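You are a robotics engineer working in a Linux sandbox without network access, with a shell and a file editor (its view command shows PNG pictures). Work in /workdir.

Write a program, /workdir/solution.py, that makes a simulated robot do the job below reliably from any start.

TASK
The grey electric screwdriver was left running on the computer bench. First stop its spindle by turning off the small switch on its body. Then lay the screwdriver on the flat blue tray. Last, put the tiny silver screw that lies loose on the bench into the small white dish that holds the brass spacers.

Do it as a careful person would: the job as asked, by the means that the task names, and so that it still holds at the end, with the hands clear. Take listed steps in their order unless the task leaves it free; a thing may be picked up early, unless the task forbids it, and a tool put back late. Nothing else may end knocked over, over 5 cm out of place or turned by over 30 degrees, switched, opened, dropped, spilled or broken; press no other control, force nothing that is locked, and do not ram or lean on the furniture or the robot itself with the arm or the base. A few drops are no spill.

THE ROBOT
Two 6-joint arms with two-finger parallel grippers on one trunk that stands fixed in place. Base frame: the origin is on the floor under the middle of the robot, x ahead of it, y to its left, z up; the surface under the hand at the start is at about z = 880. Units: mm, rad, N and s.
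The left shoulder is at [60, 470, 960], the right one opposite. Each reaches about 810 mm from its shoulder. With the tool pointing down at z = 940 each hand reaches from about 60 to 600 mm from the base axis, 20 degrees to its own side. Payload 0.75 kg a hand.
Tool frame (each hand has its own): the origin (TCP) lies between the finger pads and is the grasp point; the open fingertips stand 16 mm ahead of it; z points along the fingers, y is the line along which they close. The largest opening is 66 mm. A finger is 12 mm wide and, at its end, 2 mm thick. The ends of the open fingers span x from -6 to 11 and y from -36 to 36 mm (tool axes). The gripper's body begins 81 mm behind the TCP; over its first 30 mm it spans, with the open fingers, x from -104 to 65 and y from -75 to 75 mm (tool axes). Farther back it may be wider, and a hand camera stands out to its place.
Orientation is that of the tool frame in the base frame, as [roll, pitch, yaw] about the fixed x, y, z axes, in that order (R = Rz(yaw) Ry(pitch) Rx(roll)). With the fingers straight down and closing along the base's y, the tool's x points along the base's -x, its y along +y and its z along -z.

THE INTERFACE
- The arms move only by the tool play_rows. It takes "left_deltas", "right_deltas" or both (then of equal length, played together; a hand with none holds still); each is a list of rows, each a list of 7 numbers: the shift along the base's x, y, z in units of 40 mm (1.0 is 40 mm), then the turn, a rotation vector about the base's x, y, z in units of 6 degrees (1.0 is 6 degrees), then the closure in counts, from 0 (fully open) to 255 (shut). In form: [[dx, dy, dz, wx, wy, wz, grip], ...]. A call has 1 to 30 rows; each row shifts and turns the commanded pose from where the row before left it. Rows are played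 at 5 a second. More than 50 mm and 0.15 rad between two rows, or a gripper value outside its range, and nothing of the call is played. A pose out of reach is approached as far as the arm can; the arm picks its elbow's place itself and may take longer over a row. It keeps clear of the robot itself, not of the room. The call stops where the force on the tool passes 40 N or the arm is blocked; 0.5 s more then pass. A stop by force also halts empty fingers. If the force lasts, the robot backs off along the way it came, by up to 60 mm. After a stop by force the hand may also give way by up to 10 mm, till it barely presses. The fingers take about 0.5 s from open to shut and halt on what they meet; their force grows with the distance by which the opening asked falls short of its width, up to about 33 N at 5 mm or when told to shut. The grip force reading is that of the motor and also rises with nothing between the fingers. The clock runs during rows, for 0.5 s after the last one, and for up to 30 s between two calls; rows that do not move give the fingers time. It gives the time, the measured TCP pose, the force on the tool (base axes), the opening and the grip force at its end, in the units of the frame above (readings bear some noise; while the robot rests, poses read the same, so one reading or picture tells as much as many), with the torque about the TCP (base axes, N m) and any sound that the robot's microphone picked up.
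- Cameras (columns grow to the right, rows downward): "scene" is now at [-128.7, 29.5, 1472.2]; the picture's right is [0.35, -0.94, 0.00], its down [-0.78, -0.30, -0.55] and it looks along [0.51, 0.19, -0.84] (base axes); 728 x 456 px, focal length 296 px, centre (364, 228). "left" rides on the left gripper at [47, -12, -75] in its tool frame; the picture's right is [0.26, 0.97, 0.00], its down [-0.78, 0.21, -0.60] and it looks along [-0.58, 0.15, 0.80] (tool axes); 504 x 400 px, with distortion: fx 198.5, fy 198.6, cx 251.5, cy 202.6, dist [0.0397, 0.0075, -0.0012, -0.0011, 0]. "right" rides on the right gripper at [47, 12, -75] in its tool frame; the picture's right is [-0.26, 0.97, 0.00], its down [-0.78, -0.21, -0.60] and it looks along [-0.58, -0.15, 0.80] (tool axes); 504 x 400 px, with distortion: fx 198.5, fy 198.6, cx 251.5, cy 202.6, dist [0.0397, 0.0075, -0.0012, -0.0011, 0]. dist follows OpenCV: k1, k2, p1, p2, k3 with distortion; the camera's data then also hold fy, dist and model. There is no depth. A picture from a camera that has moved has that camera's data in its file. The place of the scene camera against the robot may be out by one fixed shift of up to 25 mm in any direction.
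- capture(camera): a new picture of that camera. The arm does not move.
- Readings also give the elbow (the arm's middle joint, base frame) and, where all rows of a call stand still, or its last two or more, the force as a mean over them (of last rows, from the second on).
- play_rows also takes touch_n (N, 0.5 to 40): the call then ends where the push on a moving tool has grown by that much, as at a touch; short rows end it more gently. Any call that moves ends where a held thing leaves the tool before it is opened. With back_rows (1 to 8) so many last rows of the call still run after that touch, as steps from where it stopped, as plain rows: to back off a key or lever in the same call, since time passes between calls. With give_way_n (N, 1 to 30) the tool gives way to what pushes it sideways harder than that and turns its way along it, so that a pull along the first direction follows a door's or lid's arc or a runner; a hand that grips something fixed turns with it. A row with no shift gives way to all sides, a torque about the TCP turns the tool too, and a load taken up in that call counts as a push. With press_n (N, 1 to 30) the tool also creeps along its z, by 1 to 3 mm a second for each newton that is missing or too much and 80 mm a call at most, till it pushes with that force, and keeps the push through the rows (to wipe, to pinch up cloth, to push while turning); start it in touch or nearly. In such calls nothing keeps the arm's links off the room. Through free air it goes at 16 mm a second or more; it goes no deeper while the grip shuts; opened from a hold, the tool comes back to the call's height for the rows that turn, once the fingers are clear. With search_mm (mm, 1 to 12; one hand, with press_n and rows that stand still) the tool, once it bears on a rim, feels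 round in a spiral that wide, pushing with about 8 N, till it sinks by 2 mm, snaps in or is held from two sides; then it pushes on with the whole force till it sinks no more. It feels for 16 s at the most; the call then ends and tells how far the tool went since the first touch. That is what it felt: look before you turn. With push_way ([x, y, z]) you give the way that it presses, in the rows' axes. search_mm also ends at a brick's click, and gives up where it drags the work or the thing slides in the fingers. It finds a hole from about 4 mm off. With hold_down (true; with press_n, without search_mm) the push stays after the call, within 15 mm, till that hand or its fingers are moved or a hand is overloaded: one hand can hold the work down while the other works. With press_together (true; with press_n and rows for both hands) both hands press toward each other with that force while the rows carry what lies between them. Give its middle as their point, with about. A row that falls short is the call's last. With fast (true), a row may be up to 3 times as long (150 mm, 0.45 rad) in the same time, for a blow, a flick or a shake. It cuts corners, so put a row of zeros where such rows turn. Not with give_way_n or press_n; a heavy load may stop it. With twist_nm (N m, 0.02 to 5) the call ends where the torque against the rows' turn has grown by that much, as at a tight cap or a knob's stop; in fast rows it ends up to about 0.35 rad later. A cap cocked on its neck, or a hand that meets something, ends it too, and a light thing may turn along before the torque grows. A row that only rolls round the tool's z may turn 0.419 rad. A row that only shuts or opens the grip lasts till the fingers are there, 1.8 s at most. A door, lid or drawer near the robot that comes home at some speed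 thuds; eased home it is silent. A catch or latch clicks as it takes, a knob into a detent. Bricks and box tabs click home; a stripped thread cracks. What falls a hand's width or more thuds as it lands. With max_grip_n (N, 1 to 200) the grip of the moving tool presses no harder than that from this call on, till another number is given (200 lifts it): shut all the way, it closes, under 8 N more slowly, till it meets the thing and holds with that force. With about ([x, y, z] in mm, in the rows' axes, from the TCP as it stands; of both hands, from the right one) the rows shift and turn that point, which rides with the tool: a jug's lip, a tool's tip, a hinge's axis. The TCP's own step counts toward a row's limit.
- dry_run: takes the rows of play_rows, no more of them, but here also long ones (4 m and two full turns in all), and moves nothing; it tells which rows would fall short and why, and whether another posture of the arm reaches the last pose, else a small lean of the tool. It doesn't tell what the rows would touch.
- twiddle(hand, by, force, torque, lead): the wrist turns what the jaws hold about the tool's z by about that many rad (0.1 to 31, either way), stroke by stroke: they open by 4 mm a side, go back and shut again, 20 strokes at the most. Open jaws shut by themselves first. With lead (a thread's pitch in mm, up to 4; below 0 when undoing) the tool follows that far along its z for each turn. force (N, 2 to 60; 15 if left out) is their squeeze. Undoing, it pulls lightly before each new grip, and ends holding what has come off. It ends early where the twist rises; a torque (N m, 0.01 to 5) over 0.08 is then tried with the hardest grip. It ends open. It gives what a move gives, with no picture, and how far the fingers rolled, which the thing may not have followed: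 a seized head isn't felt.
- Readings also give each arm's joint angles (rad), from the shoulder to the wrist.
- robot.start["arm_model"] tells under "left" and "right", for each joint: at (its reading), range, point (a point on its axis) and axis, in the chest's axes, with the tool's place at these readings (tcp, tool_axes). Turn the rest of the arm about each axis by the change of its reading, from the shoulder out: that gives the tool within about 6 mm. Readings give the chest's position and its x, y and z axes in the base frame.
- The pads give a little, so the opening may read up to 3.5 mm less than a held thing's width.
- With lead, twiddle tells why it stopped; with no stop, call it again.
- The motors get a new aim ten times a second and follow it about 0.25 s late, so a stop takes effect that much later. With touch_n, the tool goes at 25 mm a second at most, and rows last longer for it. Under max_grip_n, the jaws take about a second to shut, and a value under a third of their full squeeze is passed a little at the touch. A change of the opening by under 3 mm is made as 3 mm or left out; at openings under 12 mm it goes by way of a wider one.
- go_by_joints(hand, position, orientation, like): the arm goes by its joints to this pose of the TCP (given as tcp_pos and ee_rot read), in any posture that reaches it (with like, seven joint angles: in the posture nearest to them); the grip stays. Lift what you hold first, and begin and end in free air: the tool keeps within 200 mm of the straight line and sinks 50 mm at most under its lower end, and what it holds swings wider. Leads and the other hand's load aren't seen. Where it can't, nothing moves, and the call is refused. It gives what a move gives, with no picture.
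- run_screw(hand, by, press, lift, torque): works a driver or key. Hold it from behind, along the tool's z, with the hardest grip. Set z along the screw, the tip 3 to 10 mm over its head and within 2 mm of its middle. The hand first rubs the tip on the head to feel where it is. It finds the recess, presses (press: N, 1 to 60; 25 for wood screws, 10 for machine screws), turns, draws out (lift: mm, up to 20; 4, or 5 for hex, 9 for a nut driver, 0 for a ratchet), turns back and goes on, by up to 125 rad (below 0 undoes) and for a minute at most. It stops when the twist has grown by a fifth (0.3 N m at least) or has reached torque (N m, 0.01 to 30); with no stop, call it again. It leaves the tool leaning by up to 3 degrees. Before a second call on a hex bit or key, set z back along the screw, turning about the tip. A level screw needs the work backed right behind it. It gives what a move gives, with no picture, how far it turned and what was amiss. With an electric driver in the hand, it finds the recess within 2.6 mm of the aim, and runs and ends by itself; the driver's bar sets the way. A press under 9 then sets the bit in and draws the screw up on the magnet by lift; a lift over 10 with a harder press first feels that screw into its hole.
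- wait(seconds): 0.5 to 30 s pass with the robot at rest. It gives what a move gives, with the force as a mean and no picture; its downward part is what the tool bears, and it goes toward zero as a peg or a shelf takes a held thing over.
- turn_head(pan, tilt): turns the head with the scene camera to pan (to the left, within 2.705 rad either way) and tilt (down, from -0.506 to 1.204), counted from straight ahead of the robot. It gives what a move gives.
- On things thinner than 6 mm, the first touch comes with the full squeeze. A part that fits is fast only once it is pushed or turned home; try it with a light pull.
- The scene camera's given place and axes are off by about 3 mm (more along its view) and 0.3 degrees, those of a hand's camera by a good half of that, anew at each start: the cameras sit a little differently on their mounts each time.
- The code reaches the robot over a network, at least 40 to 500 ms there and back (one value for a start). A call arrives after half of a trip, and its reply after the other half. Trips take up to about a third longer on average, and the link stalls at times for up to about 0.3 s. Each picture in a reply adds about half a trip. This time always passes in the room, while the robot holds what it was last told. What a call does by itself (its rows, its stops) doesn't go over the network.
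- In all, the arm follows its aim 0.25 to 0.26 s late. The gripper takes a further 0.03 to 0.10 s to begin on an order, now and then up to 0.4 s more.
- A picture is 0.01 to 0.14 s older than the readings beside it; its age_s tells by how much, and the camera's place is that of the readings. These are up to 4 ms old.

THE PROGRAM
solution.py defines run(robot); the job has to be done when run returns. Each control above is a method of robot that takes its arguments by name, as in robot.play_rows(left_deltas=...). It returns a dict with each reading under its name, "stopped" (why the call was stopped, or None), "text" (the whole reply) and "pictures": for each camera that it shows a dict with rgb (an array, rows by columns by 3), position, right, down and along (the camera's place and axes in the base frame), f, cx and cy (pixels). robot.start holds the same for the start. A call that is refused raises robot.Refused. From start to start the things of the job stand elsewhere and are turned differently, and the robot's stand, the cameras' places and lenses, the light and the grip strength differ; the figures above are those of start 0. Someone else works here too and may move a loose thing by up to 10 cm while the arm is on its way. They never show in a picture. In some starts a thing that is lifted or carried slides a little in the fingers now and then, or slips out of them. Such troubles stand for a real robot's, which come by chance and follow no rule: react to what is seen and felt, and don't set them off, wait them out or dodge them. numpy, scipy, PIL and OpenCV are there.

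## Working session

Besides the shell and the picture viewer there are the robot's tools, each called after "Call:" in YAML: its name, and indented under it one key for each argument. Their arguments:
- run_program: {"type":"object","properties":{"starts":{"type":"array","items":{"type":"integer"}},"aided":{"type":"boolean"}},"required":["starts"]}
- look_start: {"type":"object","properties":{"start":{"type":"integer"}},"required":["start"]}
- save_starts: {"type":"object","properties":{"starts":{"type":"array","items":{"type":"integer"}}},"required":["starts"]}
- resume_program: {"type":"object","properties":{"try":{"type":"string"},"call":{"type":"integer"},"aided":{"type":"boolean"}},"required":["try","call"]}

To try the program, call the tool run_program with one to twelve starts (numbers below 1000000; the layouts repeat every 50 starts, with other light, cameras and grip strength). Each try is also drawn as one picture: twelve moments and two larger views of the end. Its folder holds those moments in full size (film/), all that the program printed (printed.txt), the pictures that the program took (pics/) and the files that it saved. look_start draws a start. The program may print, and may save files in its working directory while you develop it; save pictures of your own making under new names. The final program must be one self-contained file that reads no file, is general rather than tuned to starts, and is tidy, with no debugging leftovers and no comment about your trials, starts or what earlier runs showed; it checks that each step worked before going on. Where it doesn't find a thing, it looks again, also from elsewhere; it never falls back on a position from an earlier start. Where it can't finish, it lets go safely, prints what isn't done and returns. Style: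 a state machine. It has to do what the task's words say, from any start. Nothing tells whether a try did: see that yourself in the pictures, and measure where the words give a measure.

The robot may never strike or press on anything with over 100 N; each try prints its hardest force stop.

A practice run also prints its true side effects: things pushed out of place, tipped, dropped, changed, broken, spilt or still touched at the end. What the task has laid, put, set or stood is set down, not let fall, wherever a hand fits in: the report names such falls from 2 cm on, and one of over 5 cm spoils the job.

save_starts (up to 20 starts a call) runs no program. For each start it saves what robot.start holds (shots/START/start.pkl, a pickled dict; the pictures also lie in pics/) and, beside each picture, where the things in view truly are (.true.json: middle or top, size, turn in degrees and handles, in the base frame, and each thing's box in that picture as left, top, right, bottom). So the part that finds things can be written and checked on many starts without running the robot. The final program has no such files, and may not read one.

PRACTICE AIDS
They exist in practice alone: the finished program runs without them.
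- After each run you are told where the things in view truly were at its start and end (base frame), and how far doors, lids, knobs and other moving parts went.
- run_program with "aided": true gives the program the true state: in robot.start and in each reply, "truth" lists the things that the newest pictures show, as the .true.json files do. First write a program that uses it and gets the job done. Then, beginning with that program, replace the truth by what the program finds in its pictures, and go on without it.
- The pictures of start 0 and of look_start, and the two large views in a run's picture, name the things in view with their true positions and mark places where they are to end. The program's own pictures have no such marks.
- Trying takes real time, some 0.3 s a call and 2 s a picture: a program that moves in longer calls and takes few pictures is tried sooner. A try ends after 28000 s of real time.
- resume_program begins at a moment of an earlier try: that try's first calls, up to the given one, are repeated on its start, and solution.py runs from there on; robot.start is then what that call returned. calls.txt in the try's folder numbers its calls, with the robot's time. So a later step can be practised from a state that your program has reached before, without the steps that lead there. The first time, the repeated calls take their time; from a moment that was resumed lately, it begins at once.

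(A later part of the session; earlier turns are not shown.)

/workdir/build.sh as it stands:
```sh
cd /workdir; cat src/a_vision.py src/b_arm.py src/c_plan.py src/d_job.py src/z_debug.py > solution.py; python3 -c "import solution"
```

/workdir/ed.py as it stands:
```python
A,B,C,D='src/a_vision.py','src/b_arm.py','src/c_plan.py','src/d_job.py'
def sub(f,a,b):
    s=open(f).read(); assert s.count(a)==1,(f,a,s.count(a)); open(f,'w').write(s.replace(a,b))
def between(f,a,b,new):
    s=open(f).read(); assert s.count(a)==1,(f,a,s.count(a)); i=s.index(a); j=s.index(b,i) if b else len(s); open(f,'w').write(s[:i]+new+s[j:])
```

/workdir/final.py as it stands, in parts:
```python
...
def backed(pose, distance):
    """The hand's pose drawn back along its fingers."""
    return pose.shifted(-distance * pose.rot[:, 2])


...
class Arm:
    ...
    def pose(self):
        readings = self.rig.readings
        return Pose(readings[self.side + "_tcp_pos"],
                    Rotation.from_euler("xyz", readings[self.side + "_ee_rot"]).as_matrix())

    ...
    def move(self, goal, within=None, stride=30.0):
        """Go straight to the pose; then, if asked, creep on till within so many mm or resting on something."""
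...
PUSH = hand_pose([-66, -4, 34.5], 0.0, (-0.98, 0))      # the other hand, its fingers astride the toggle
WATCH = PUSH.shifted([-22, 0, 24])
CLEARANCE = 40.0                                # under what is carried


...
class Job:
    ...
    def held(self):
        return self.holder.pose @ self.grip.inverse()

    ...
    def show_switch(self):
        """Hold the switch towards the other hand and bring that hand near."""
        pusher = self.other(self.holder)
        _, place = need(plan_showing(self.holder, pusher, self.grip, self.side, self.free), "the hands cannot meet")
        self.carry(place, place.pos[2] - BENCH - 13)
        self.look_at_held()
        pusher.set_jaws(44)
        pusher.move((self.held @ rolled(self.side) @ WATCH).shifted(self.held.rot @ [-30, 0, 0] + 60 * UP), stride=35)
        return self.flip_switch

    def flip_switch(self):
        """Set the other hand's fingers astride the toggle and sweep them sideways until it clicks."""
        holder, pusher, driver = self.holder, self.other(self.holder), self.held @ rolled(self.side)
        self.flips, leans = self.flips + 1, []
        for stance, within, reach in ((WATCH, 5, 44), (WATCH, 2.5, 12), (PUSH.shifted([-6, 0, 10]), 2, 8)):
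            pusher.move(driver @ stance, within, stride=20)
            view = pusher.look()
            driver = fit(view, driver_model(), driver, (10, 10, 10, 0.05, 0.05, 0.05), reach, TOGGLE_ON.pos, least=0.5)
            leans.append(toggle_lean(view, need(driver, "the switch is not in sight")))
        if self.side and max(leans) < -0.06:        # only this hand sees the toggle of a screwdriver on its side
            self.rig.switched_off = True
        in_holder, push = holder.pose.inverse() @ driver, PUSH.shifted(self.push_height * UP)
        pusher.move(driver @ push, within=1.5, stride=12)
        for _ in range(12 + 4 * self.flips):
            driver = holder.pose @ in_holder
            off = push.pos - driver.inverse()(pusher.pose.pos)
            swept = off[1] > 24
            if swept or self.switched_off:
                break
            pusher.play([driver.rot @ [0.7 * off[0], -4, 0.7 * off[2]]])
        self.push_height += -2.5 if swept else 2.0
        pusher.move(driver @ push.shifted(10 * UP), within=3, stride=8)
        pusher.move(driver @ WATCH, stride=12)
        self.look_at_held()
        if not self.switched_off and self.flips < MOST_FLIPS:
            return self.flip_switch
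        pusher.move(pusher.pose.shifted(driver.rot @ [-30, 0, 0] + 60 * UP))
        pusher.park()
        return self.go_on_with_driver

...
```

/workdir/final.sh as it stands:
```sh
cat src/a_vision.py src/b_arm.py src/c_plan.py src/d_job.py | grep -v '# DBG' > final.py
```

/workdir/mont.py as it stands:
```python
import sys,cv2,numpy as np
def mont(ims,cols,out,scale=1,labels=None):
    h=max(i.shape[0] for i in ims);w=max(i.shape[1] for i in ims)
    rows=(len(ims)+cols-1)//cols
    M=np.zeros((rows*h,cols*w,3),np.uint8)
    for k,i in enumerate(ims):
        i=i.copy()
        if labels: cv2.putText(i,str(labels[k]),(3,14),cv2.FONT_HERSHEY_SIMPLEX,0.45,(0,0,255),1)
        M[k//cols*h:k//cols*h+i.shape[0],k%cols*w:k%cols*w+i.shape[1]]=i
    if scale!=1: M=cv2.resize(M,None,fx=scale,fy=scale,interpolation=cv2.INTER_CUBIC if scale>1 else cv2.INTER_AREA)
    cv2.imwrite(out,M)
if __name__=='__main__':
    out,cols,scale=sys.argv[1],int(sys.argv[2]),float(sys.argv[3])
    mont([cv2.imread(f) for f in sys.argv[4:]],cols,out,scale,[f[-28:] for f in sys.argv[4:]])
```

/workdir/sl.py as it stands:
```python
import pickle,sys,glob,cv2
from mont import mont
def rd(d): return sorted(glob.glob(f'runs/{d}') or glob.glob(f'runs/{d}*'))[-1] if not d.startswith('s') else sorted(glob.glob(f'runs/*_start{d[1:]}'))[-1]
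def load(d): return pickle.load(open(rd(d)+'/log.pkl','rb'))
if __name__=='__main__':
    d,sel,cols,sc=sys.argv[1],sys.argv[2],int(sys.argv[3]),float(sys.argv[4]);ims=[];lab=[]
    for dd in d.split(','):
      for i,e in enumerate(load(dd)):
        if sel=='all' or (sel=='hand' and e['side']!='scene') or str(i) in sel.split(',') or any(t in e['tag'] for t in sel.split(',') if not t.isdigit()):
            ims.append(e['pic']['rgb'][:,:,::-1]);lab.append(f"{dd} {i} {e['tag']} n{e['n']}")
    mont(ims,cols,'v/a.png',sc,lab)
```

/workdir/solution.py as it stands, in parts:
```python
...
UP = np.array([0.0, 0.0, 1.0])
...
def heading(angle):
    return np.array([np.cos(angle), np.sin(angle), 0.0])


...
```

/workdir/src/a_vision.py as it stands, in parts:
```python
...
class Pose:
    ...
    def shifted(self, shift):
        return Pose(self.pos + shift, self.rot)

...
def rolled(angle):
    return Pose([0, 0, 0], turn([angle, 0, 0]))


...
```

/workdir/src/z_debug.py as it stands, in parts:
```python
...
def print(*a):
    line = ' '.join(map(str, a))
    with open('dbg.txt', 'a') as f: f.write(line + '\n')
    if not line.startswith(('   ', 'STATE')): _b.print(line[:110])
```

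Call:
resume_program:
  try: "033_start42"
  call: 82

```text
start 42: the program ran to its end; ended at 80 s after 3 calls; force stops 1, the hardest at 40 N; side effects: screwdriver is still touched; picture: runs/035_start42/film.png
truly, at the start (base frame, mm): electric screwdriver switch middle [430.0, 97.0, 912.0], turned to 28.0 degrees (shut -28.0, open 28.0); electric screwdriver middle [429.0, 35.0, 893.0], turned -88.0 degrees; repair tray middle [382.0, -290.0, 887.0], turned 11.0 degrees; hex screw middle [383.0, 127.0, 884.0], turned -66.0 degrees; parts dish middle [312.0, -5.0, 887.0], turned 84.0 degrees; brass board spacer middle [302.0, -33.0, 887.0], turned 91.0 degrees; brass board spacer middle [322.0, 25.0, 887.0], turned 160.0 degrees; brass board spacer middle [298.0, 7.0, 887.0], turned 137.0 degrees; brass board spacer middle [324.0, -13.0, 887.0], turned 114.0 degrees; patch cable middle [380.0, 280.0, 883.0]; network plug middle [527.0, 220.0, 886.0], turned -90.0 degrees; cable lug middle [600.0, 170.0, 887.0], turned 90.0 degrees; crimping press lever middle [671.0, 30.0, 1087.0], turned to -0.0 degrees (shut 0.0, open 50.0); network plug middle [527.0, 340.0, 886.0], turned -90.0 degrees
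truly, at the end (base frame, mm): electric screwdriver switch middle [396.0, 125.0, 946.0], turned to -28.0 degrees (shut -28.0, open 28.0); electric screwdriver middle [417.0, 184.0, 928.0], turned 66.0 degrees; repair tray middle [382.0, -290.0, 887.0], turned 11.0 degrees; parts dish middle [312.0, -5.0, 887.0], turned 84.0 degrees; patch cable middle [380.0, 280.0, 883.0]; network plug middle [527.0, 220.0, 886.0], turned -90.0 degrees; cable lug middle [600.0, 170.0, 887.0], turned 90.0 degrees; network plug middle [527.0, 340.0, 886.0], turned -90.0 degrees; cable tester power switch middle [684.0, 237.0, 923.0], turned to -28.0 degrees (shut -28.0, open 28.0); crimping press lever middle [671.0, 30.0, 1087.0], turned to -0.0 degrees (shut 0.0, open 50.0); crimping press middle [668.0, 30.0, 945.0], turned -90.0 degrees; cable tester middle [718.0, 280.0, 904.0], turned -90.0 degrees; hard disk middle [425.0, 580.0, 965.0], turned -90.0 degrees; disk rack middle [388.0, 580.0, 911.0], turned -90.0 degrees; hard disk middle [350.0, 580.0, 965.0], turned -90.0 degrees; disk copier power switch middle [636.0, 525.0, 938.0], turned to -28.0 degrees (shut -28.0, open 28.0)
truly, parts that move: electric screwdriver switch turns from -28 (shut) to 28 (open) degrees: 28 at the start, -28 to 28 on the way, -28 at the end; crimping press lever turns from 0 (shut) to 50 (open) degrees: -0 at the start, -0 to -0 on the way, -0 at the end; cable tester power switch turns from -28 (shut) to 28 (open) degrees: -28 at the start, -28 to -28 on the way, -28 at the end; disk copier power switch turns from -28 (shut) to 28 (open) degrees: -28 at the start, -28 to -28 on the way, -28 at the end
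start l pos [411.4 163.7 939.3] F [ 5.7 -4.1  3.8] r pos [ 363.9  105.8 1007.6] F [-0.2  0.5  3. ] elbow [ 151.2 -297.8 1195.7] q [1.09, 0.49, 0.0, 1.34, 0.0, 0.33, -0.13] stopped in row 3 (right hand): the force on the tool passed its limit at 40 N (the readings are from after the stop); the commanded pose is now the measured one
```

```bash
cd /workdir && cp final_033.py solution.py && md5sum solution.py runs/033_start42/solution.py && ls runs/034_start42/pics runs/035_start42/pics | grep png | tr '\n' ' '; python3 - <<'E'
import cv2,sys,glob
from mont import mont
ims=[];lab=[]
for d in ('034','035'):
    fs=sorted(glob.glob(f'/workdir/runs/{d}_start42/pics/*.png'))[-3:]
    for f in fs:
        im=cv2.imread(f)
        if 'scene' in f: im=cv2.resize(im[60:260,250:502],(504,400),interpolation=cv2.INTER_CUBIC)
        ims.append(im);lab.append(d+' '+f.split('/')[-1])
mont(ims,3,'/workdir/v/a.png',1.0,lab)
E
```

```text
8839842cad86d7cc6256e9e96af7b32d  solution.py
8839842cad86d7cc6256e9e96af7b32d  runs/033_start42/solution.py
095_scene.png 096_left.png 097_right.png 098_scene.png 099_left.png 100_right.png 
```

View /workdir/v/a.png

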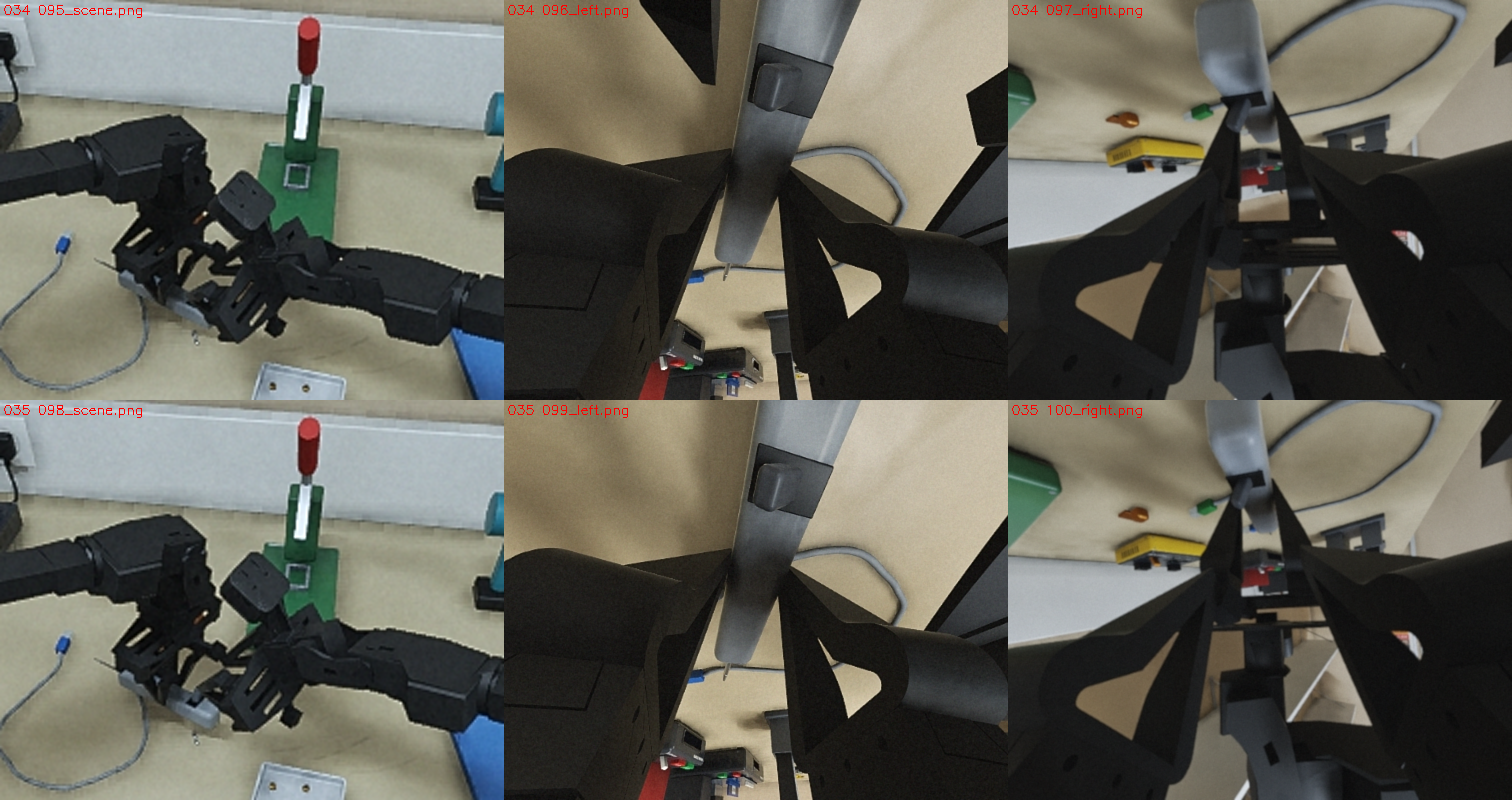

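```bash
cd /workdir && cat final_033.py > solution.py && cat >> solution.py <<'E'


def run(robot):
    np.set_printoptions(precision=1, suppress=True)
    def show(tag, r):
        print(tag, *[f"{s[0]} {np.array(r[s+'_tcp_pos'])} F {np.array(r[s+'_force']).round()}" for s in ('left', 'right')], bool(r.get('stopped')))
    show('start', robot.start)
    way = -30 * heading(np.radians(68)) + 60 * UP
    for i in range(8):
        show(i, robot.play_rows(right_deltas=[[*(way / 8 / 40), 0, 0, 0, 255 * (1 - 44 / 66)]]))
E
```

```text
(no output)
```

Call:
resume_program:
  try: "033_start42"
  call: 80

```text
start 42: the program ran to its end; ended at 85 s after 8 calls; force stops 1, the hardest at 40 N; side effects: screwdriver is still touched; picture: runs/036_start42/film.png
truly, at the start (base frame, mm): electric screwdriver switch middle [430.0, 97.0, 912.0], turned to 28.0 degrees (shut -28.0, open 28.0); electric screwdriver middle [429.0, 35.0, 893.0], turned -88.0 degrees; repair tray middle [382.0, -290.0, 887.0], turned 11.0 degrees; hex screw middle [383.0, 127.0, 884.0], turned -66.0 degrees; parts dish middle [312.0, -5.0, 887.0], turned 84.0 degrees; brass board spacer middle [302.0, -33.0, 887.0], turned 91.0 degrees; brass board spacer middle [322.0, 25.0, 887.0], turned 160.0 degrees; brass board spacer middle [298.0, 7.0, 887.0], turned 137.0 degrees; brass board spacer middle [324.0, -13.0, 887.0], turned 114.0 degrees; patch cable middle [380.0, 280.0, 883.0]; network plug middle [527.0, 220.0, 886.0], turned -90.0 degrees; cable lug middle [600.0, 170.0, 887.0], turned 90.0 degrees; crimping press lever middle [671.0, 30.0, 1087.0], turned to -0.0 degrees (shut 0.0, open 50.0); network plug middle [527.0, 340.0, 886.0], turned -90.0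 degrees
truly, at the end (base frame, mm): electric screwdriver switch middle [395.0, 124.0, 946.0], turned to -28.0 degrees (shut -28.0, open 28.0); electric screwdriver middle [416.0, 183.0, 929.0], turned 66.0 degrees; repair tray middle [382.0, -290.0, 887.0], turned 11.0 degrees; parts dish middle [312.0, -5.0, 887.0], turned 84.0 degrees; patch cable middle [380.0, 280.0, 883.0]; network plug middle [527.0, 220.0, 886.0], turned -90.0 degrees; cable lug middle [600.0, 170.0, 887.0], turned 90.0 degrees; network plug middle [527.0, 340.0, 886.0], turned -90.0 degrees; cable tester power switch middle [684.0, 237.0, 923.0], turned to -28.0 degrees (shut -28.0, open 28.0); crimping press lever middle [671.0, 30.0, 1087.0], turned to -0.0 degrees (shut 0.0, open 50.0); crimping press middle [668.0, 30.0, 945.0], turned -90.0 degrees; cable tester middle [718.0, 280.0, 904.0], turned -90.0 degrees; hard disk middle [425.0, 580.0, 965.0], turned -90.0 degrees; disk rack middle [388.0, 580.0, 911.0], turned -90.0 degrees; hard disk middle [350.0, 580.0, 965.0], turned -90.0 degrees; disk copier power switch middle [636.0, 525.0, 938.0], turned to -28.0 degrees (shut -28.0, open 28.0)
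truly, parts that move: electric screwdriver switch turns from -28 (shut) to 28 (open) degrees: 28 at the start, -28 to 28 on the way, -28 at the end; crimping press lever turns from 0 (shut) to 50 (open) degrees: -0 at the start, -0 to -0 on the way, -0 at the end; cable tester power switch turns from -28 (shut) to 28 (open) degrees: -28 at the start, -28 to -28 on the way, -28 at the end; disk copier power switch turns from -28 (shut) to 28 (open) degrees: -28 at the start, -28 to -28 on the way, -28 at the end
start l [411.9 164.1 938.6] F [ 5. -4. -1.] r [369.2 121.8 985.4] F [11. 22. -4.] False
0 l [411.6 164.  938.6] F [ 6. -5.  0.] r [368.3 120.1 988.5] F [12. 20. -8.] False
1 l [411.5 163.9 938.7] F [ 5. -4.  0.] r [367.8 116.5 993. ] F [12. 20. -8.] False
2 l [411.4 163.9 938.9] F [ 4. -3.  0.] r [367.4 113.  998.1] F [ 12.  21. -10.] False
3 l [411.  163.7 939.3] F [ 5. -3.  1.] r [ 366.6  109.9 1002.3] F [ 12.  22. -10.] False
4 l [410.6 163.3 939.5] F [ 4. -4.  0.] r [ 365.1  106.8 1005.3] F [ 16.  30. -11.] False
5 l [410.6 163.3 939.6] F [ 5. -3.  1.] r [ 364.2  104.5 1007.8] F [ 18.  30. -12.] False
6 l [410.6 163.4 939.7] F [ 5. -4.  3.] r [ 363.1  103.3 1009.5] F [3. 8. 4.] True
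7 l [410.5 163.4 939.6] F [ 5. -5.  2.] r [ 362.9  102.4 1008.1] F [ 7. 15. -1.] False
```

```bash
cd /workdir && cp final_033.py solution.py && md5sum solution.py && python3 - <<'E'
import pickle,glob,numpy as np
np.set_printoptions(precision=0,suppress=True)
rows=[]
for f in sorted(glob.glob('runs/02[1-6]_*/calls.pkl')+glob.glob('runs/030_*/calls.pkl')):
    s,C=pickle.load(open(f,'rb'))
    best=None
    for n,name,stack,k,o in C:
        if 'flip_switch' in stack and name=='play_rows':
            side='left' if 'left_deltas' in k else 'right'
            F=np.linalg.norm(o[side+'_force'])
            if o.get('stopped'): print('STOP',f,n,stack,o['stopped'][:70])
            if best is None or F>best[0]: best=(F,side,o[side+'_joint angles'][5],stack[0])
    if best: rows.append(best)
print(len(rows),sorted(round(r[0]) for r in rows))
print([(round(r[0]),r[1][0],round(r[2],2)) for r in sorted(rows)[-10:]])
E
```

```text
8839842cad86d7cc6256e9e96af7b32d  solution.py
46 [21, 21, 21, 22, 22, 22, 22, 22, 22, 22, 23, 23, 23, 23, 23, 23, 23, 23, 23, 23, 23, 23, 23, 24, 24, 24, 24, 25, 25, 25, 25, 25, 25, 25, 25, 26, 26, 27, 27, 27, 27, 27, 28, 29, 29, 32]
[(26, 'r', 0.46), (27, 'r', 0.47), (27, 'r', 0.54), (27, 'r', 0.34), (27, 'r', 0.26), (27, 'r', 0.52), (28, 'r', 0.49), (29, 'r', 0.49), (29, 'r', 0.49), (32, 'r', 0.6)]
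```

```bash
cd /workdir && cat > t_brush.py <<'E'
import pickle,glob,sys,numpy as np
from scipy.spatial.transform import Rotation as R
out=[]
for f in sorted(sum((glob.glob(f'runs/{p}_*/calls.pkl') for p in sys.argv[1:]),[])):
    s,C=pickle.load(open(f,'rb'))
    def moved(i):
        k,o,p=C[i][3],C[i][4],C[i-1][4]
        h='right' if 'left_deltas' in k else 'left'
        return h,np.linalg.norm(np.subtract(o[h+'_tcp_pos'],p[h+'_tcp_pos']))
    for i in range(1,len(C)-1):
        st,nx=C[i][2],C[i+1][2]
        if st[:2]==['move','show_switch'] and nx[:2]==['move','flip_switch']:
            h,d=moved(i+1); j=i+1
            while j<len(C)-1 and 'flip_switch' in C[j][2] and 'park' not in C[j][2]: j+=1
            o=C[i][4]; z=R.from_euler('xyz',o[h+'_ee_rot']).as_matrix()
            out.append((f[5:-10],h[0],round(float(np.arcsin(z[2,0])),2),round(moved(i)[1],1),round(d,1),round(moved(j-1)[1],1),round(moved(j)[1],1)))
print('run holder pitch | holder moved during: fly-in, approach, retreat, park')
for o in sorted(out,key=lambda o:o[2])[:10]+[o for o in out if max(o[3:])>0.4]: print(*o)
print(len(out),'pitches',np.percentile([o[2] for o in out],[0,10,50,90,100]))
E
python3 t_brush.py '02[1-6]' 030
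```

```text
run holder pitch | holder moved during: fly-in, approach, retreat, park
021_start17 l -0.04 0.4 0.2 0.6 0.3
023_start62 l 0.04 1.2 0.3 0.1 0.4
030_start114 l 0.05 1.0 0.3 0.2 0.5
022_start35 l 0.11 1.2 0.2 0.3 0.3
024_start55 l 0.11 0.5 0.4 0.2 0.4
024_start0 l 0.12 1.2 0.2 0.1 0.4
030_start103 l 0.12 0.7 0.2 0.3 0.5
023_start83 l 0.16 0.6 0.2 0.3 0.5
030_start136 l 0.17 0.7 0.2 0.1 0.5
021_start13 l 0.18 0.7 0.2 0.1 0.6
021_start13 l 0.18 0.7 0.2 0.1 0.6
021_start15 l 0.26 0.4 0.2 0.1 0.5
021_start17 l -0.04 0.4 0.2 0.6 0.3
021_start20 l 0.29 0.7 0.1 0.2 0.7
021_start21 l 0.25 0.7 0.1 0.1 0.2
021_start22 l 0.22 1.2 0.2 0.1 0.2
021_start23 l 0.26 1.1 0.3 0.2 0.5
021_start26 l 0.27 0.8 0.1 0.5 0.4
021_start6 l 0.28 1.0 0.2 0.2 0.7
021_start8 l 0.27 1.1 0.2 0.1 0.4
022_start22 l 0.22 1.2 0.3 0.1 0.3
022_start27 l 0.26 1.0 0.3 0.1 0.8
022_start28 l 0.24 1.2 0.2 0.1 0.5
022_start29 l 0.22 0.6 0.2 0.1 0.3
022_start30 l 0.24 1.5 0.3 0.2 0.5
022_start31 l 0.24 1.0 0.3 0.1 0.4
022_start32 l 0.19 0.8 0.1 0.1 0.2
022_start34 l 0.27 1.5 0.3 0.1 0.5
022_start35 l 0.11 1.2 0.2 0.3 0.3
022_start36 l 0.25 0.9 0.3 0.2 0.5
022_start37 l 0.25 0.9 0.2 0.3 0.6
022_start38 l 0.28 0.8 0.2 0.6 0.4
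023_start39 l 0.25 1.0 0.3 0.1 0.5
023_start51 l 0.28 0.5 0.2 0.3 0.4
023_start54 l 0.28 0.6 0.1 0.1 0.2
023_start60 l 0.29 1.2 0.4 0.2 0.5
023_start62 l 0.04 1.2 0.3 0.1 0.4
023_start75 l 0.26 1.4 0.4 0.2 0.5
023_start83 l 0.16 0.6 0.2 0.3 0.5
023_start85 l 0.25 1.1 0.9 0.2 0.3
023_start86 l 0.28 0.8 0.1 0.1 0.4
024_start0 l 0.12 1.2 0.2 0.1 0.4
024_start2 l 0.18 0.6 0.2 0.4 0.5
024_start55 l 0.11 0.5 0.4 0.2 0.4
024_start62 r 0.22 0.8 0.2 0.1 0.6
025_start0 l 0.21 0.9 0.3 0.1 0.2
026_start0 l 0.2 0.9 0.2 0.2 0.1
026_start2 l 0.26 1.5 0.3 0.1 0.2
030_start103 l 0.12 0.7 0.2 0.3 0.5
030_start107 l 0.27 1.0 0.3 0.1 0.4
030_start114 l 0.05 1.0 0.3 0.2 0.5
030_start121 l 0.25 1.5 0.3 0.1 0.3
030_start129 l 0.19 1.3 0.2 1.9 1.5
030_start136 l 0.17 0.7 0.2 0.1 0.5
46 pitches [-0.04   0.115  0.25   0.28   0.29 ]
```

```bash
cd /workdir && cp -r src src_033 && python3 - <<'E'
from ed import *
sub(C,"WATCH = PUSH.shifted([-22, 0, 24])\n","WATCH = PUSH.shifted([-22, 0, 24])\nSTAND_OFF = backed(WATCH, 65)                   # the way in and out passes under the holding hand's camera\n")
sub(D,"        pusher.move((self.held @ rolled(self.side) @ WATCH).shifted(self.held.rot @ [-30, 0, 0] + 60 * UP), stride=35)\n","        pusher.move(self.held @ rolled(self.side) @ STAND_OFF, stride=35)\n")
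sub(D,"        pusher.move(pusher.pose.shifted(driver.rot @ [-30, 0, 0] + 60 * UP))\n","        pusher.move(driver @ STAND_OFF, stride=20)\n")
E
sh build.sh && diff -r src_033 src
```

```text
diff -r src_033/c_plan.py src/c_plan.py
13a14
> STAND_OFF = backed(WATCH, 65)                   # the way in and out passes under the holding hand's camera
diff -r src_033/d_job.py src/d_job.py
253c253
<         pusher.move((self.held @ rolled(self.side) @ WATCH).shifted(self.held.rot @ [-30, 0, 0] + 60 * UP), stride=35)
---
>         pusher.move(self.held @ rolled(self.side) @ STAND_OFF, stride=35)
287c287
<         pusher.move(pusher.pose.shifted(driver.rot @ [-30, 0, 0] + 60 * UP))
---
>         pusher.move(driver @ STAND_OFF, stride=20)
```

Call:
run_program:
  starts: [42,92,17,114]

```text
start 42: the program ran to its end; ended at 246 s after 256 calls; force stops 0; side effects: none; picture: runs/037_start42/film.png
truly, at the start (base frame, mm): electric screwdriver switch middle [430.0, 97.0, 912.0], turned to 28.0 degrees (shut -28.0, open 28.0); electric screwdriver middle [429.0, 35.0, 893.0], turned -88.0 degrees; repair tray middle [382.0, -290.0, 887.0], turned 11.0 degrees; hex screw middle [383.0, 127.0, 884.0], turned -66.0 degrees; parts dish middle [312.0, -5.0, 887.0], turned 84.0 degrees; brass board spacer middle [302.0, -33.0, 887.0], turned 91.0 degrees; brass board spacer middle [322.0, 25.0, 887.0], turned 160.0 degrees; brass board spacer middle [298.0, 7.0, 887.0], turned 137.0 degrees; brass board spacer middle [324.0, -13.0, 887.0], turned 114.0 degrees; patch cable middle [380.0, 280.0, 883.0]; network plug middle [527.0, 220.0, 886.0], turned -90.0 degrees; cable lug middle [600.0, 170.0, 887.0], turned 90.0 degrees; crimping press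 lever middle [671.0, 30.0, 1087.0], turned to -0.0 degrees (shut 0.0, open 50.0); network plug middle [527.0, 340.0, 886.0], turned -90.0 degrees
truly, at the end (base frame, mm): electric screwdriver switch middle [319.0, -299.0, 916.0], turned to -28.0 degrees (shut -28.0, open 28.0); electric screwdriver middle [381.0, -299.0, 897.0], turned -3.0 degrees; repair tray middle [382.0, -290.0, 887.0], turned 11.0 degrees; hex screw middle [302.0, -4.0, 888.0], turned -123.0 degrees; parts dish middle [312.0, -2.0, 887.0], turned 83.0 degrees; hard disk middle [350.0, 580.0, 965.0], turned -90.0 degrees; hard disk middle [425.0, 580.0, 965.0], turned -90.0 degrees; laptop service hatch middle [440.0, -542.0, 912.0], turned to -0.0 degrees (shut 0.0, open 110.0); patch cable middle [380.0, 280.0, 883.0]; disk rack middle [388.0, 580.0, 911.0], turned -90.0 degrees; laptop base middle [448.0, -580.0, 895.0], turned -90.0 degrees; network plug middle [527.0, 340.0, 886.0], turned -90.0 degrees; network plug middle [527.0, 220.0, 886.0], turned -90.0 degrees
truly, parts that move: electric screwdriver switch turns from -28 (shut) to 28 (open) degrees: 28 at the start, -28 to 28 on the way, -28 at the end; crimping press lever turns from 0 (shut) to 50 (open) degrees: -0 at the start, -0 to -0 on the way, -0 at the end; laptop service hatch turns from 0 (shut) to 110 (open) degrees: -0 at the start, -0 to -0 on the way, -0 at the end; cable tester power switch turns from -28 (shut) to 28 (open) degrees: -28 at the start, -28 to -28 on the way, -28 at the end; air duster switch turns from -28 (shut) to 28 (open) degrees: -28 at the start, -28 to -28 on the way, -28 at the end; disk copier power switch turns from -28 (shut) to 28 (open) degrees: -28 at the start, -28 to -28 on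 the way, -28 at the end
Done: the screwdriver is off and on the tray, the screw is in the dish.
calls 256 pics 37 clock 245.5

start 92: the program ran to its end; ended at 274 s after 220 calls; force stops 0; side effects: none; picture: runs/037_start92/film.png
truly, at the start (base frame, mm): electric screwdriver switch middle [430.0, 97.0, 912.0], turned to 28.0 degrees (shut -28.0, open 28.0); electric screwdriver middle [429.0, 35.0, 893.0], turned -88.0 degrees; repair tray middle [382.0, -290.0, 887.0], turned 11.0 degrees; hex screw middle [383.0, 127.0, 884.0], turned -66.0 degrees; parts dish middle [312.0, -5.0, 887.0], turned 84.0 degrees; brass board spacer middle [302.0, -33.0, 887.0], turned 91.0 degrees; brass board spacer middle [324.0, -13.0, 887.0], turned 114.0 degrees; brass board spacer middle [298.0, 7.0, 887.0], turned 137.0 degrees; brass board spacer middle [322.0, 25.0, 887.0], turned 160.0 degrees; patch cable middle [380.0, 280.0, 883.0]; network plug middle [527.0, 220.0, 886.0], turned -90.0 degrees; network plug middle [527.0, 340.0, 886.0], turned -90.0 degrees; cable lug middle [600.0, 170.0, 887.0], turned 90.0 degrees; crimping press lever middle [671.0, 30.0, 1087.0], turned to -0.0 degrees (shut 0.0, open 50.0)
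truly, at the end (base frame, mm): electric screwdriver switch middle [319.0, -277.0, 916.0], turned to -28.0 degrees (shut -28.0, open 28.0); electric screwdriver middle [381.0, -278.0, 897.0], turned -4.0 degrees; repair tray middle [382.0, -290.0, 887.0], turned 11.0 degrees; hex screw middle [323.0, -11.0, 886.0], turned -70.0 degrees; parts dish middle [312.0, -5.0, 887.0], turned 84.0 degrees; hard disk middle [350.0, 580.0, 965.0], turned -90.0 degrees; hard disk middle [425.0, 580.0, 965.0], turned -90.0 degrees; laptop service hatch middle [440.0, -542.0, 912.0], turned to -0.0 degrees (shut 0.0, open 110.0); patch cable middle [380.0, 280.0, 883.0]; disk rack middle [388.0, 580.0, 911.0], turned -90.0 degrees; laptop base middle [448.0, -580.0, 895.0], turned -90.0 degrees; network plug middle [527.0, 340.0, 886.0], turned -90.0 degrees; network plug middle [527.0, 220.0, 886.0], turned -90.0 degrees
truly, parts that move: electric screwdriver switch turns from -28 (shut) to 28 (open) degrees: 28 at the start, -28 to 28 on the way, -28 at the end; crimping press lever turns from 0 (shut) to 50 (open) degrees: -0 at the start, -0 to -0 on the way, -0 at the end; laptop service hatch turns from 0 (shut) to 110 (open) degrees: -0 at the start, -0 to -0 on the way, -0 at the end; disk copier power switch turns from -28 (shut) to 28 (open) degrees: -28 at the start, -28 to -28 on the way, -28 at the end; disk copier erase key slides from 0 (shut) to 3 (open) mm: -0 at the start, -0 to -0 on the way, -0 at the end; cable tester power switch turns from -28 (shut) to 28 (open) degrees: -28 at the start, -28 to -28 on the way, -28 at the end
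Trouble: the screwdriver has moved
Trouble: the screw is not where it seemed to be
Trouble: the left arm stopped: stopped in row 15 (left hand): the held thing left the tool; the commanded pose
Done: the screwdriver is off and on the tray, the screw is in the dish.
calls 220 pics 42 clock 273.7

start 17: the program ran to its end; ended at 380 s after 288 calls; force stops 0; side effects: none; picture: runs/037_start17/film.png
truly, at the start (base frame, mm): electric screwdriver switch middle [476.0, 83.0, 912.0], turned to 28.0 degrees (shut -28.0, open 28.0); electric screwdriver middle [492.0, 22.0, 893.0], turned -72.0 degrees; repair tray middle [455.0, -243.0, 887.0], turned 164.0 degrees; hex screw middle [343.0, 87.0, 884.0], turned 67.0 degrees; parts dish middle [361.0, -9.0, 887.0], turned -32.0 degrees; brass board spacer middle [349.0, -17.0, 887.0], turned -2.0 degrees; brass board spacer middle [340.0, 12.0, 887.0], turned -25.0 degrees; brass board spacer middle [384.0, -31.0, 887.0], turned 44.0 degrees; patch cable middle [380.0, 280.0, 883.0]; network plug middle [527.0, 220.0, 886.0], turned -90.0 degrees; cable lug middle [600.0, 170.0, 887.0], turned 90.0 degrees; crimping press lever middle [671.0, 30.0, 1087.0], turned to -0.0 degrees (shut 0.0, open 50.0); network plug middle [527.0, 340.0, 886.0], turned -90.0 degrees
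truly, at the end (base frame, mm): electric screwdriver switch middle [389.0, -242.0, 916.0], turned to -28.0 degrees (shut -28.0, open 28.0); electric screwdriver middle [451.0, -240.0, 897.0], turned -1.0 degrees; repair tray middle [450.0, -243.0, 887.0], turned 164.0 degrees; hex screw middle [363.0, 5.0, 888.0], turned 40.0 degrees; parts dish middle [359.0, -7.0, 887.0], turned -32.0 degrees; hard disk middle [350.0, 580.0, 965.0], turned -90.0 degrees; hard disk middle [425.0, 580.0, 965.0], turned -90.0 degrees; laptop service hatch middle [440.0, -542.0, 912.0], turned to -0.0 degrees (shut 0.0, open 110.0); patch cable middle [380.0, 280.0, 883.0]; disk rack middle [388.0, 580.0, 911.0], turned -90.0 degrees; laptop base middle [448.0, -580.0, 895.0], turned -90.0 degrees; network plug middle [527.0, 340.0, 886.0], turned -90.0 degrees; network plug middle [527.0, 220.0, 886.0], turned -90.0 degrees
truly, parts that move: electric screwdriver switch turns from -28 (shut) to 28 (open) degrees: 28 at the start, -28 to 28 on the way, -28 at the end; crimping press lever turns from 0 (shut) to 50 (open) degrees: -0 at the start, -0 to -0 on the way, -0 at the end; disk copier power switch turns from -28 (shut) to 28 (open) degrees: -28 at the start, -28 to -28 on the way, -28 at the end; laptop service hatch turns from 0 (shut) to 110 (open) degrees: -0 at the start, -0 to -0 on the way, -0 at the end; disk copier erase key slides from 0 (shut) to 3 (open) mm: -0 at the start, -0 to -0 on the way, -0 at the end; cable tester power switch turns from -28 (shut) to 28 (open) degrees: -28 at the start, -28 to -28 on the way, -28 at the end; air duster switch turns from -28 (shut) to 28 (open) degrees: -28 at the start, -28 to -28 on the way, -28 at the end
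Done: the screwdriver is off and on the tray, the screw is in the dish.
calls 288 pics 42 clock 379.3

start 114: the program ran to its end; ended at 217 s after 186 calls; force stops 0; side effects: none; picture: runs/037_start114/film.png
truly, at the start (base frame, mm): electric screwdriver switch middle [430.0, 320.0, 912.0], turned to 28.0 degrees (shut -28.0, open 28.0); electric screwdriver middle [428.0, 258.0, 893.0], turned -89.0 degrees; repair tray middle [411.0, -22.0, 887.0], turned 0.0 degrees; hex screw middle [293.0, 318.0, 884.0], turned -83.0 degrees; parts dish middle [325.0, 205.0, 887.0], turned -114.0 degrees; patch cable middle [380.0, 480.0, 883.0]; laptop service hatch middle [440.0, -342.0, 912.0], turned to -0.0 degrees (shut 0.0, open 110.0); laptop base middle [448.0, -380.0, 895.0], turned -90.0 degrees; brass board spacer middle [343.0, 229.0, 887.0], turned -107.0 degrees; brass board spacer middle [316.0, 216.0, 887.0], turned -84.0 degrees; network plug middle [527.0, 420.0, 886.0], turned -90.0 degrees; brass board spacer middle [335.0, 189.0, 887.0], turned -62.0 degrees; brass board spacer middle [306.0, 179.0, 887.0], turned -39.0 degrees; network plug middle [527.0, 540.0, 886.0], turned -90.0 degrees; cable lug middle [600.0, 370.0, 887.0], turned 90.0 degrees; audio lead middle [368.0, -764.0, 883.0]
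truly, at the end (base frame, mm): electric screwdriver switch middle [459.0, 12.0, 916.0], turned to -28.0 degrees (shut -28.0, open 28.0); electric screwdriver middle [396.0, 9.0, 897.0], turned 180.0 degrees; repair tray middle [410.0, -15.0, 887.0], turned 1.0 degrees; hex screw middle [332.0, 213.0, 888.0], turned -157.0 degrees; parts dish middle [321.0, 206.0, 887.0], turned -114.0 degrees; patch cable middle [380.0, 480.0, 883.0]; laptop service hatch middle [440.0, -342.0, 912.0], turned to -0.0 degrees (shut 0.0, open 110.0); laptop base middle [448.0, -380.0, 895.0], turned -90.0 degrees; brass board spacer middle [340.0, 230.0, 887.0], turned -107.0 degrees; brass board spacer middle [313.0, 217.0, 887.0], turned -84.0 degrees; brass board spacer middle [331.0, 190.0, 887.0], turned -61.0 degrees; brass board spacer middle [303.0, 180.0, 887.0], turned -39.0 degrees; network plug middle [527.0, 420.0, 886.0], turned -90.0 degrees; network plug middle [527.0, 540.0, 886.0], turned -90.0 degrees; hard disk middle [350.0, 780.0, 965.0], turned -90.0 degrees; cable lug middle [600.0, 370.0, 887.0], turned 90.0 degrees
truly, parts that move: electric screwdriver switch turns from -28 (shut) to 28 (open) degrees: 28 at the start, -28 to 28 on the way, -28 at the end; laptop service hatch turns from 0 (shut) to 110 (open) degrees: -0 at the start, -0 to -0 on the way, -0 at the end; crimping press lever turns from 0 (shut) to 50 (open) degrees: -0 at the start, -0 to -0 on the way, -0 at the end; air duster switch turns from -28 (shut) to 28 (open) degrees: -28 at the start, -28 to -28 on the way, -28 at the end; cable tester power switch turns from -28 (shut) to 28 (open) degrees: -28 at the start, -28 to -28 on the way, -28 at the end
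Done: the screwdriver is off and on the tray, the screw is in the dish.
calls 186 pics 28 clock 216.3
```

```bash
cd /workdir && python3 t_brush.py 037 | head -5; tail -32 runs/037_start92/dbg.txt | cut -c1-150; tail -14 runs/037_start92/moves.txt | cut -c1-140; python3 sl.py 037_start92 35,36,38,40 2 1.3; python3 - <<'E'
import pickle
L=pickle.load(open('/workdir/runs/037_start92/log.pkl','rb'))
print([(i,e['n'],e['side'][0],e['tag'][:14]) for i,e in enumerate(L)][-9:])
E
```

```text
run holder pitch | holder moved during: fly-in, approach, retreat, park
037_start42 l -0.16 0.3 0.2 0.3 0.4
037_start92 l -0.05 0.5 0.2 0.2 0.5
037_start17 l 0.01 1.4 0.4 0.2 0.2
037_start114 l 0.21 1.2 0.3 0.2 0.2
   held [ 2.1  0.8 -4.9] [-0.   3.  -0.6] 0.77 lean -0.24
   tray None 0.6
   down 4.7/4 2.4/5 0.1/4 -0.2/9 -0.2/16 [-0.7 -0.1  0.1] -1.3
STATE survey 190.1
STATE seek_screw 194.7
   lookout [245. 240.] 0.49 [243.9  77.6]
STATE take_screw 199.5
Trouble: the screw is not where it seemed to be
STATE recover 206.0
STATE survey 208.5
STATE seek_screw 214.6
   lookout [245.  60.] 0.46 [397.6 128.8]
STATE take_screw 220.1
   see 0.8 [-9.2 -0.6] 0
   see 0.83 [-1.9 -0.2] 1
   gap 0.0 [4. 0. 0.] 24
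   see 0.83 [-0.8 -0.4] 1
   there 0.9159663865546218
   down 8.1/5 5.1/6 2.7/5 2.5/10 2.5/16 [-0.5 -0.3  2.5] 4.6
   pinch 6.4 877.4
   see 0.6 [4.6 7.3] -169
STATE place_screw 243.7
   stopped stopped in row 15 (left hand): the held thing left the tool; the commanded pose is now the call 206
Trouble: the left arm stopped: stopped in row 15 (left hand): the held thing left the tool; the commanded pose is now the measured one
STATE recover 249.4
STATE survey 251.7
STATE check_dish 257.4
   dish [-0.  -7.5  2.6] 0.99
   steel 95.75
STATE survey 267.8
Done: the screwdriver is off and on the tray, the screw is in the dish.
calls 220 pics 42 clock 273.7
198 ease_off/touch_down l cmd [0.  0.  1.5] rows 1 pos [392.  130.2 895.9] F [-2  2  8] open 24.4
199 ease_off/touch_down l cmd [0.  0.  1.5] rows 1 pos [392.  130.3 895.9] F [-3  2  5] open 24.1
201 set_jaws/take_screw l cmd [0. 0. 0.] rows 1 pos [392.1 130.8 895.9] F [ 5 -5 10] open 6.4
202 move/lift l cmd [ 0.  0. 34.] rows 3 pos [390.  133.2 909.4] F [ 0  1 -9] open 6.4
203 move/lift l cmd [ 2.1 -2.4 20.5] rows 1 pos [392.6 130.4 928.3] F [ 0 -1 -8] open 6.4
206 move/hover_over_dish l cmd [ -78.  -137.6    5.9] rows 16 pos [324.9   6.9 953.6] F [-1  1 -1] open 0.0
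207 set_jaws/recover l cmd [0. 0. 0.] rows 1 pos [324.9   6.9 953.6] F [ 1 -2  2] open 16.0
208 set_jaws/recover r cmd [0. 0. 0.] rows 1 pos [ 281.6 -419.  1152.6] F [-3 -1 -5] open 66.1
209 move/park l cmd [-1.7  8.  45.7] rows 3 pos [322.6  12.8 981.5] F [ 0 -2 -8] open 16.0
210 move/park l cmd [-42.6 407.2 168.5] rows 12 pos [ 284.4  417.5 1170.3] F [ 1 -2 -8] open 16.0
213 set_jaws/check_dish l cmd [0. 0. 0.] rows 1 pos [ 284.2  419.2 1173. ] F [ 4 -2 -1] open 66.1
215 move/hover_over_dish l cmd [  37.4 -430.7 -206.8] rows 27 pos [319.2  -7.9 964.4] F [-10  19  -4] open 66.1
217 move/park l cmd [-4.2  8.1 34.4] rows 2 pos [315.2  -2.6 975. ] F [ 1 -1 -8] open 66.1
218 move/park l cmd [-35.2 422.6 175. ] rows 12 pos [ 283.7  415.1 1170.7] F [ 2  0 -6] open 66.1
[(33, 184, 'l', 'take_screw/run'), (34, 188, 'l', 'take_screw/run'), (35, 200, 'l', 'take_screw/run'), (36, 204, 'l', 'take_screw/run'), (37, 205, 's', 'glance/hover_o'), (38, 212, 's', 'survey/run'), (39, 214, 's', 'glance/hover_o'), (40, 216, 'l', 'hover_over_dis'), (41, 220, 's', 'survey/run')]
```

View /workdir/v/a.png

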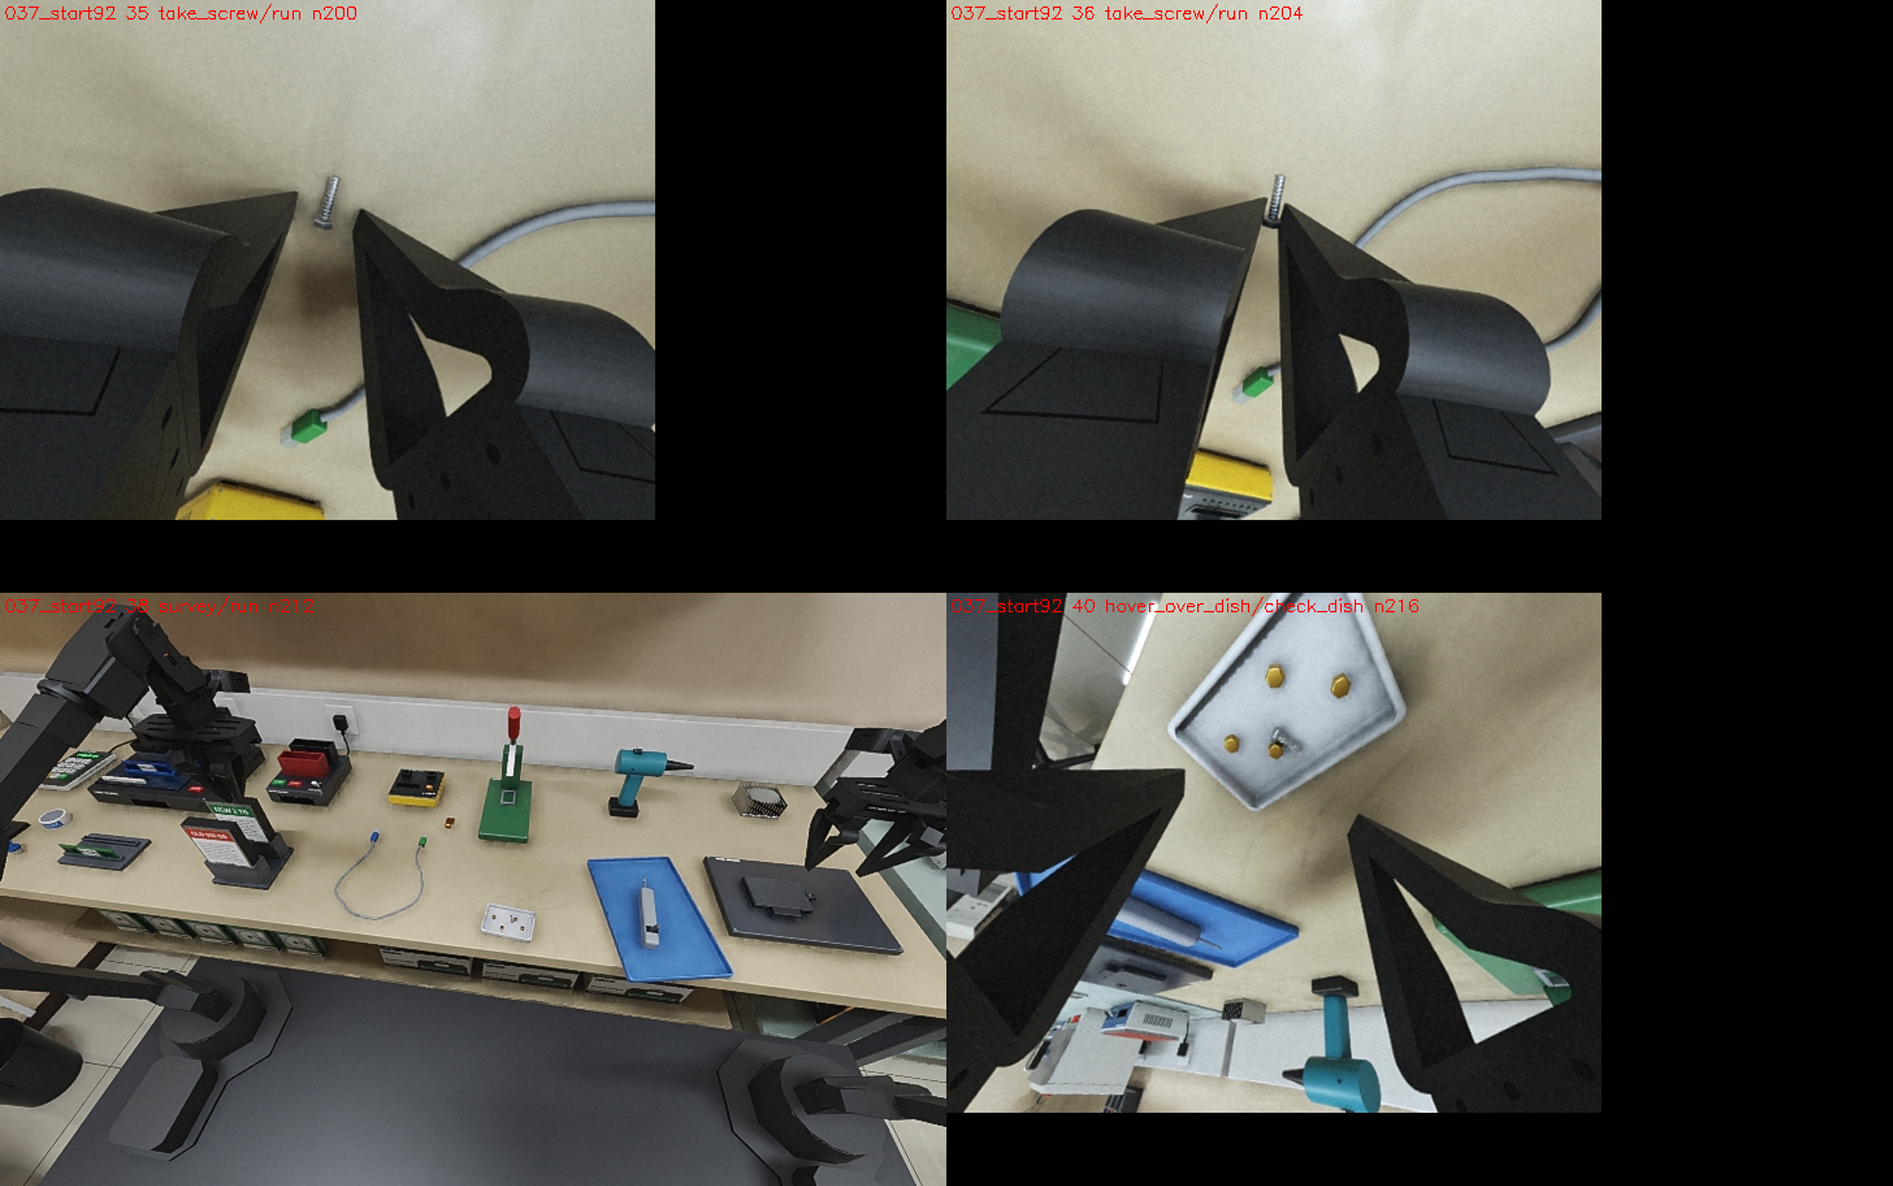

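```bash
cd /workdir && cp -r src src_037 && sh final.sh && cp final.py solution.py && cp final.py final_038.py && python3 -c "import solution" && awk 'length>120{print FNR": "length}' solution.py; grep -c -E "\bTD\b|MODE|TIPS|DBG|fit\.info|pickle|open\(|truth" solution.py; diff final_033.py solution.py; md5sum solution.py; ls runs | sed 's/.*start//' | sort -n | uniq | tr '\n' ' '
```

```text
0
584a585
> STAND_OFF = backed(WATCH, 65)                   # the way in and out passes under the holding hand's camera
992c993
<         pusher.move((self.held @ rolled(self.side) @ WATCH).shifted(self.held.rot @ [-30, 0, 0] + 60 * UP), stride=35)
---
>         pusher.move(self.held @ rolled(self.side) @ STAND_OFF, stride=35)
1021c1022
<         pusher.move(pusher.pose.shifted(driver.rot @ [-30, 0, 0] + 60 * UP))
---
>         pusher.move(driver @ STAND_OFF, stride=20)
fc8a1ea222cfec87068d8e53ea976ad6  solution.py
0 1 2 3 4 5 6 7 8 9 10 11 12 13 14 15 16 17 18 19 20 21 22 23 24 25 26 27 28 29 30 31 32 33 34 35 36 37 38 39 40 41 42 43 44 45 46 47 48 49 51 54 55 60 62 75 83 85 86 92 103 107 114 121 129 136 
```

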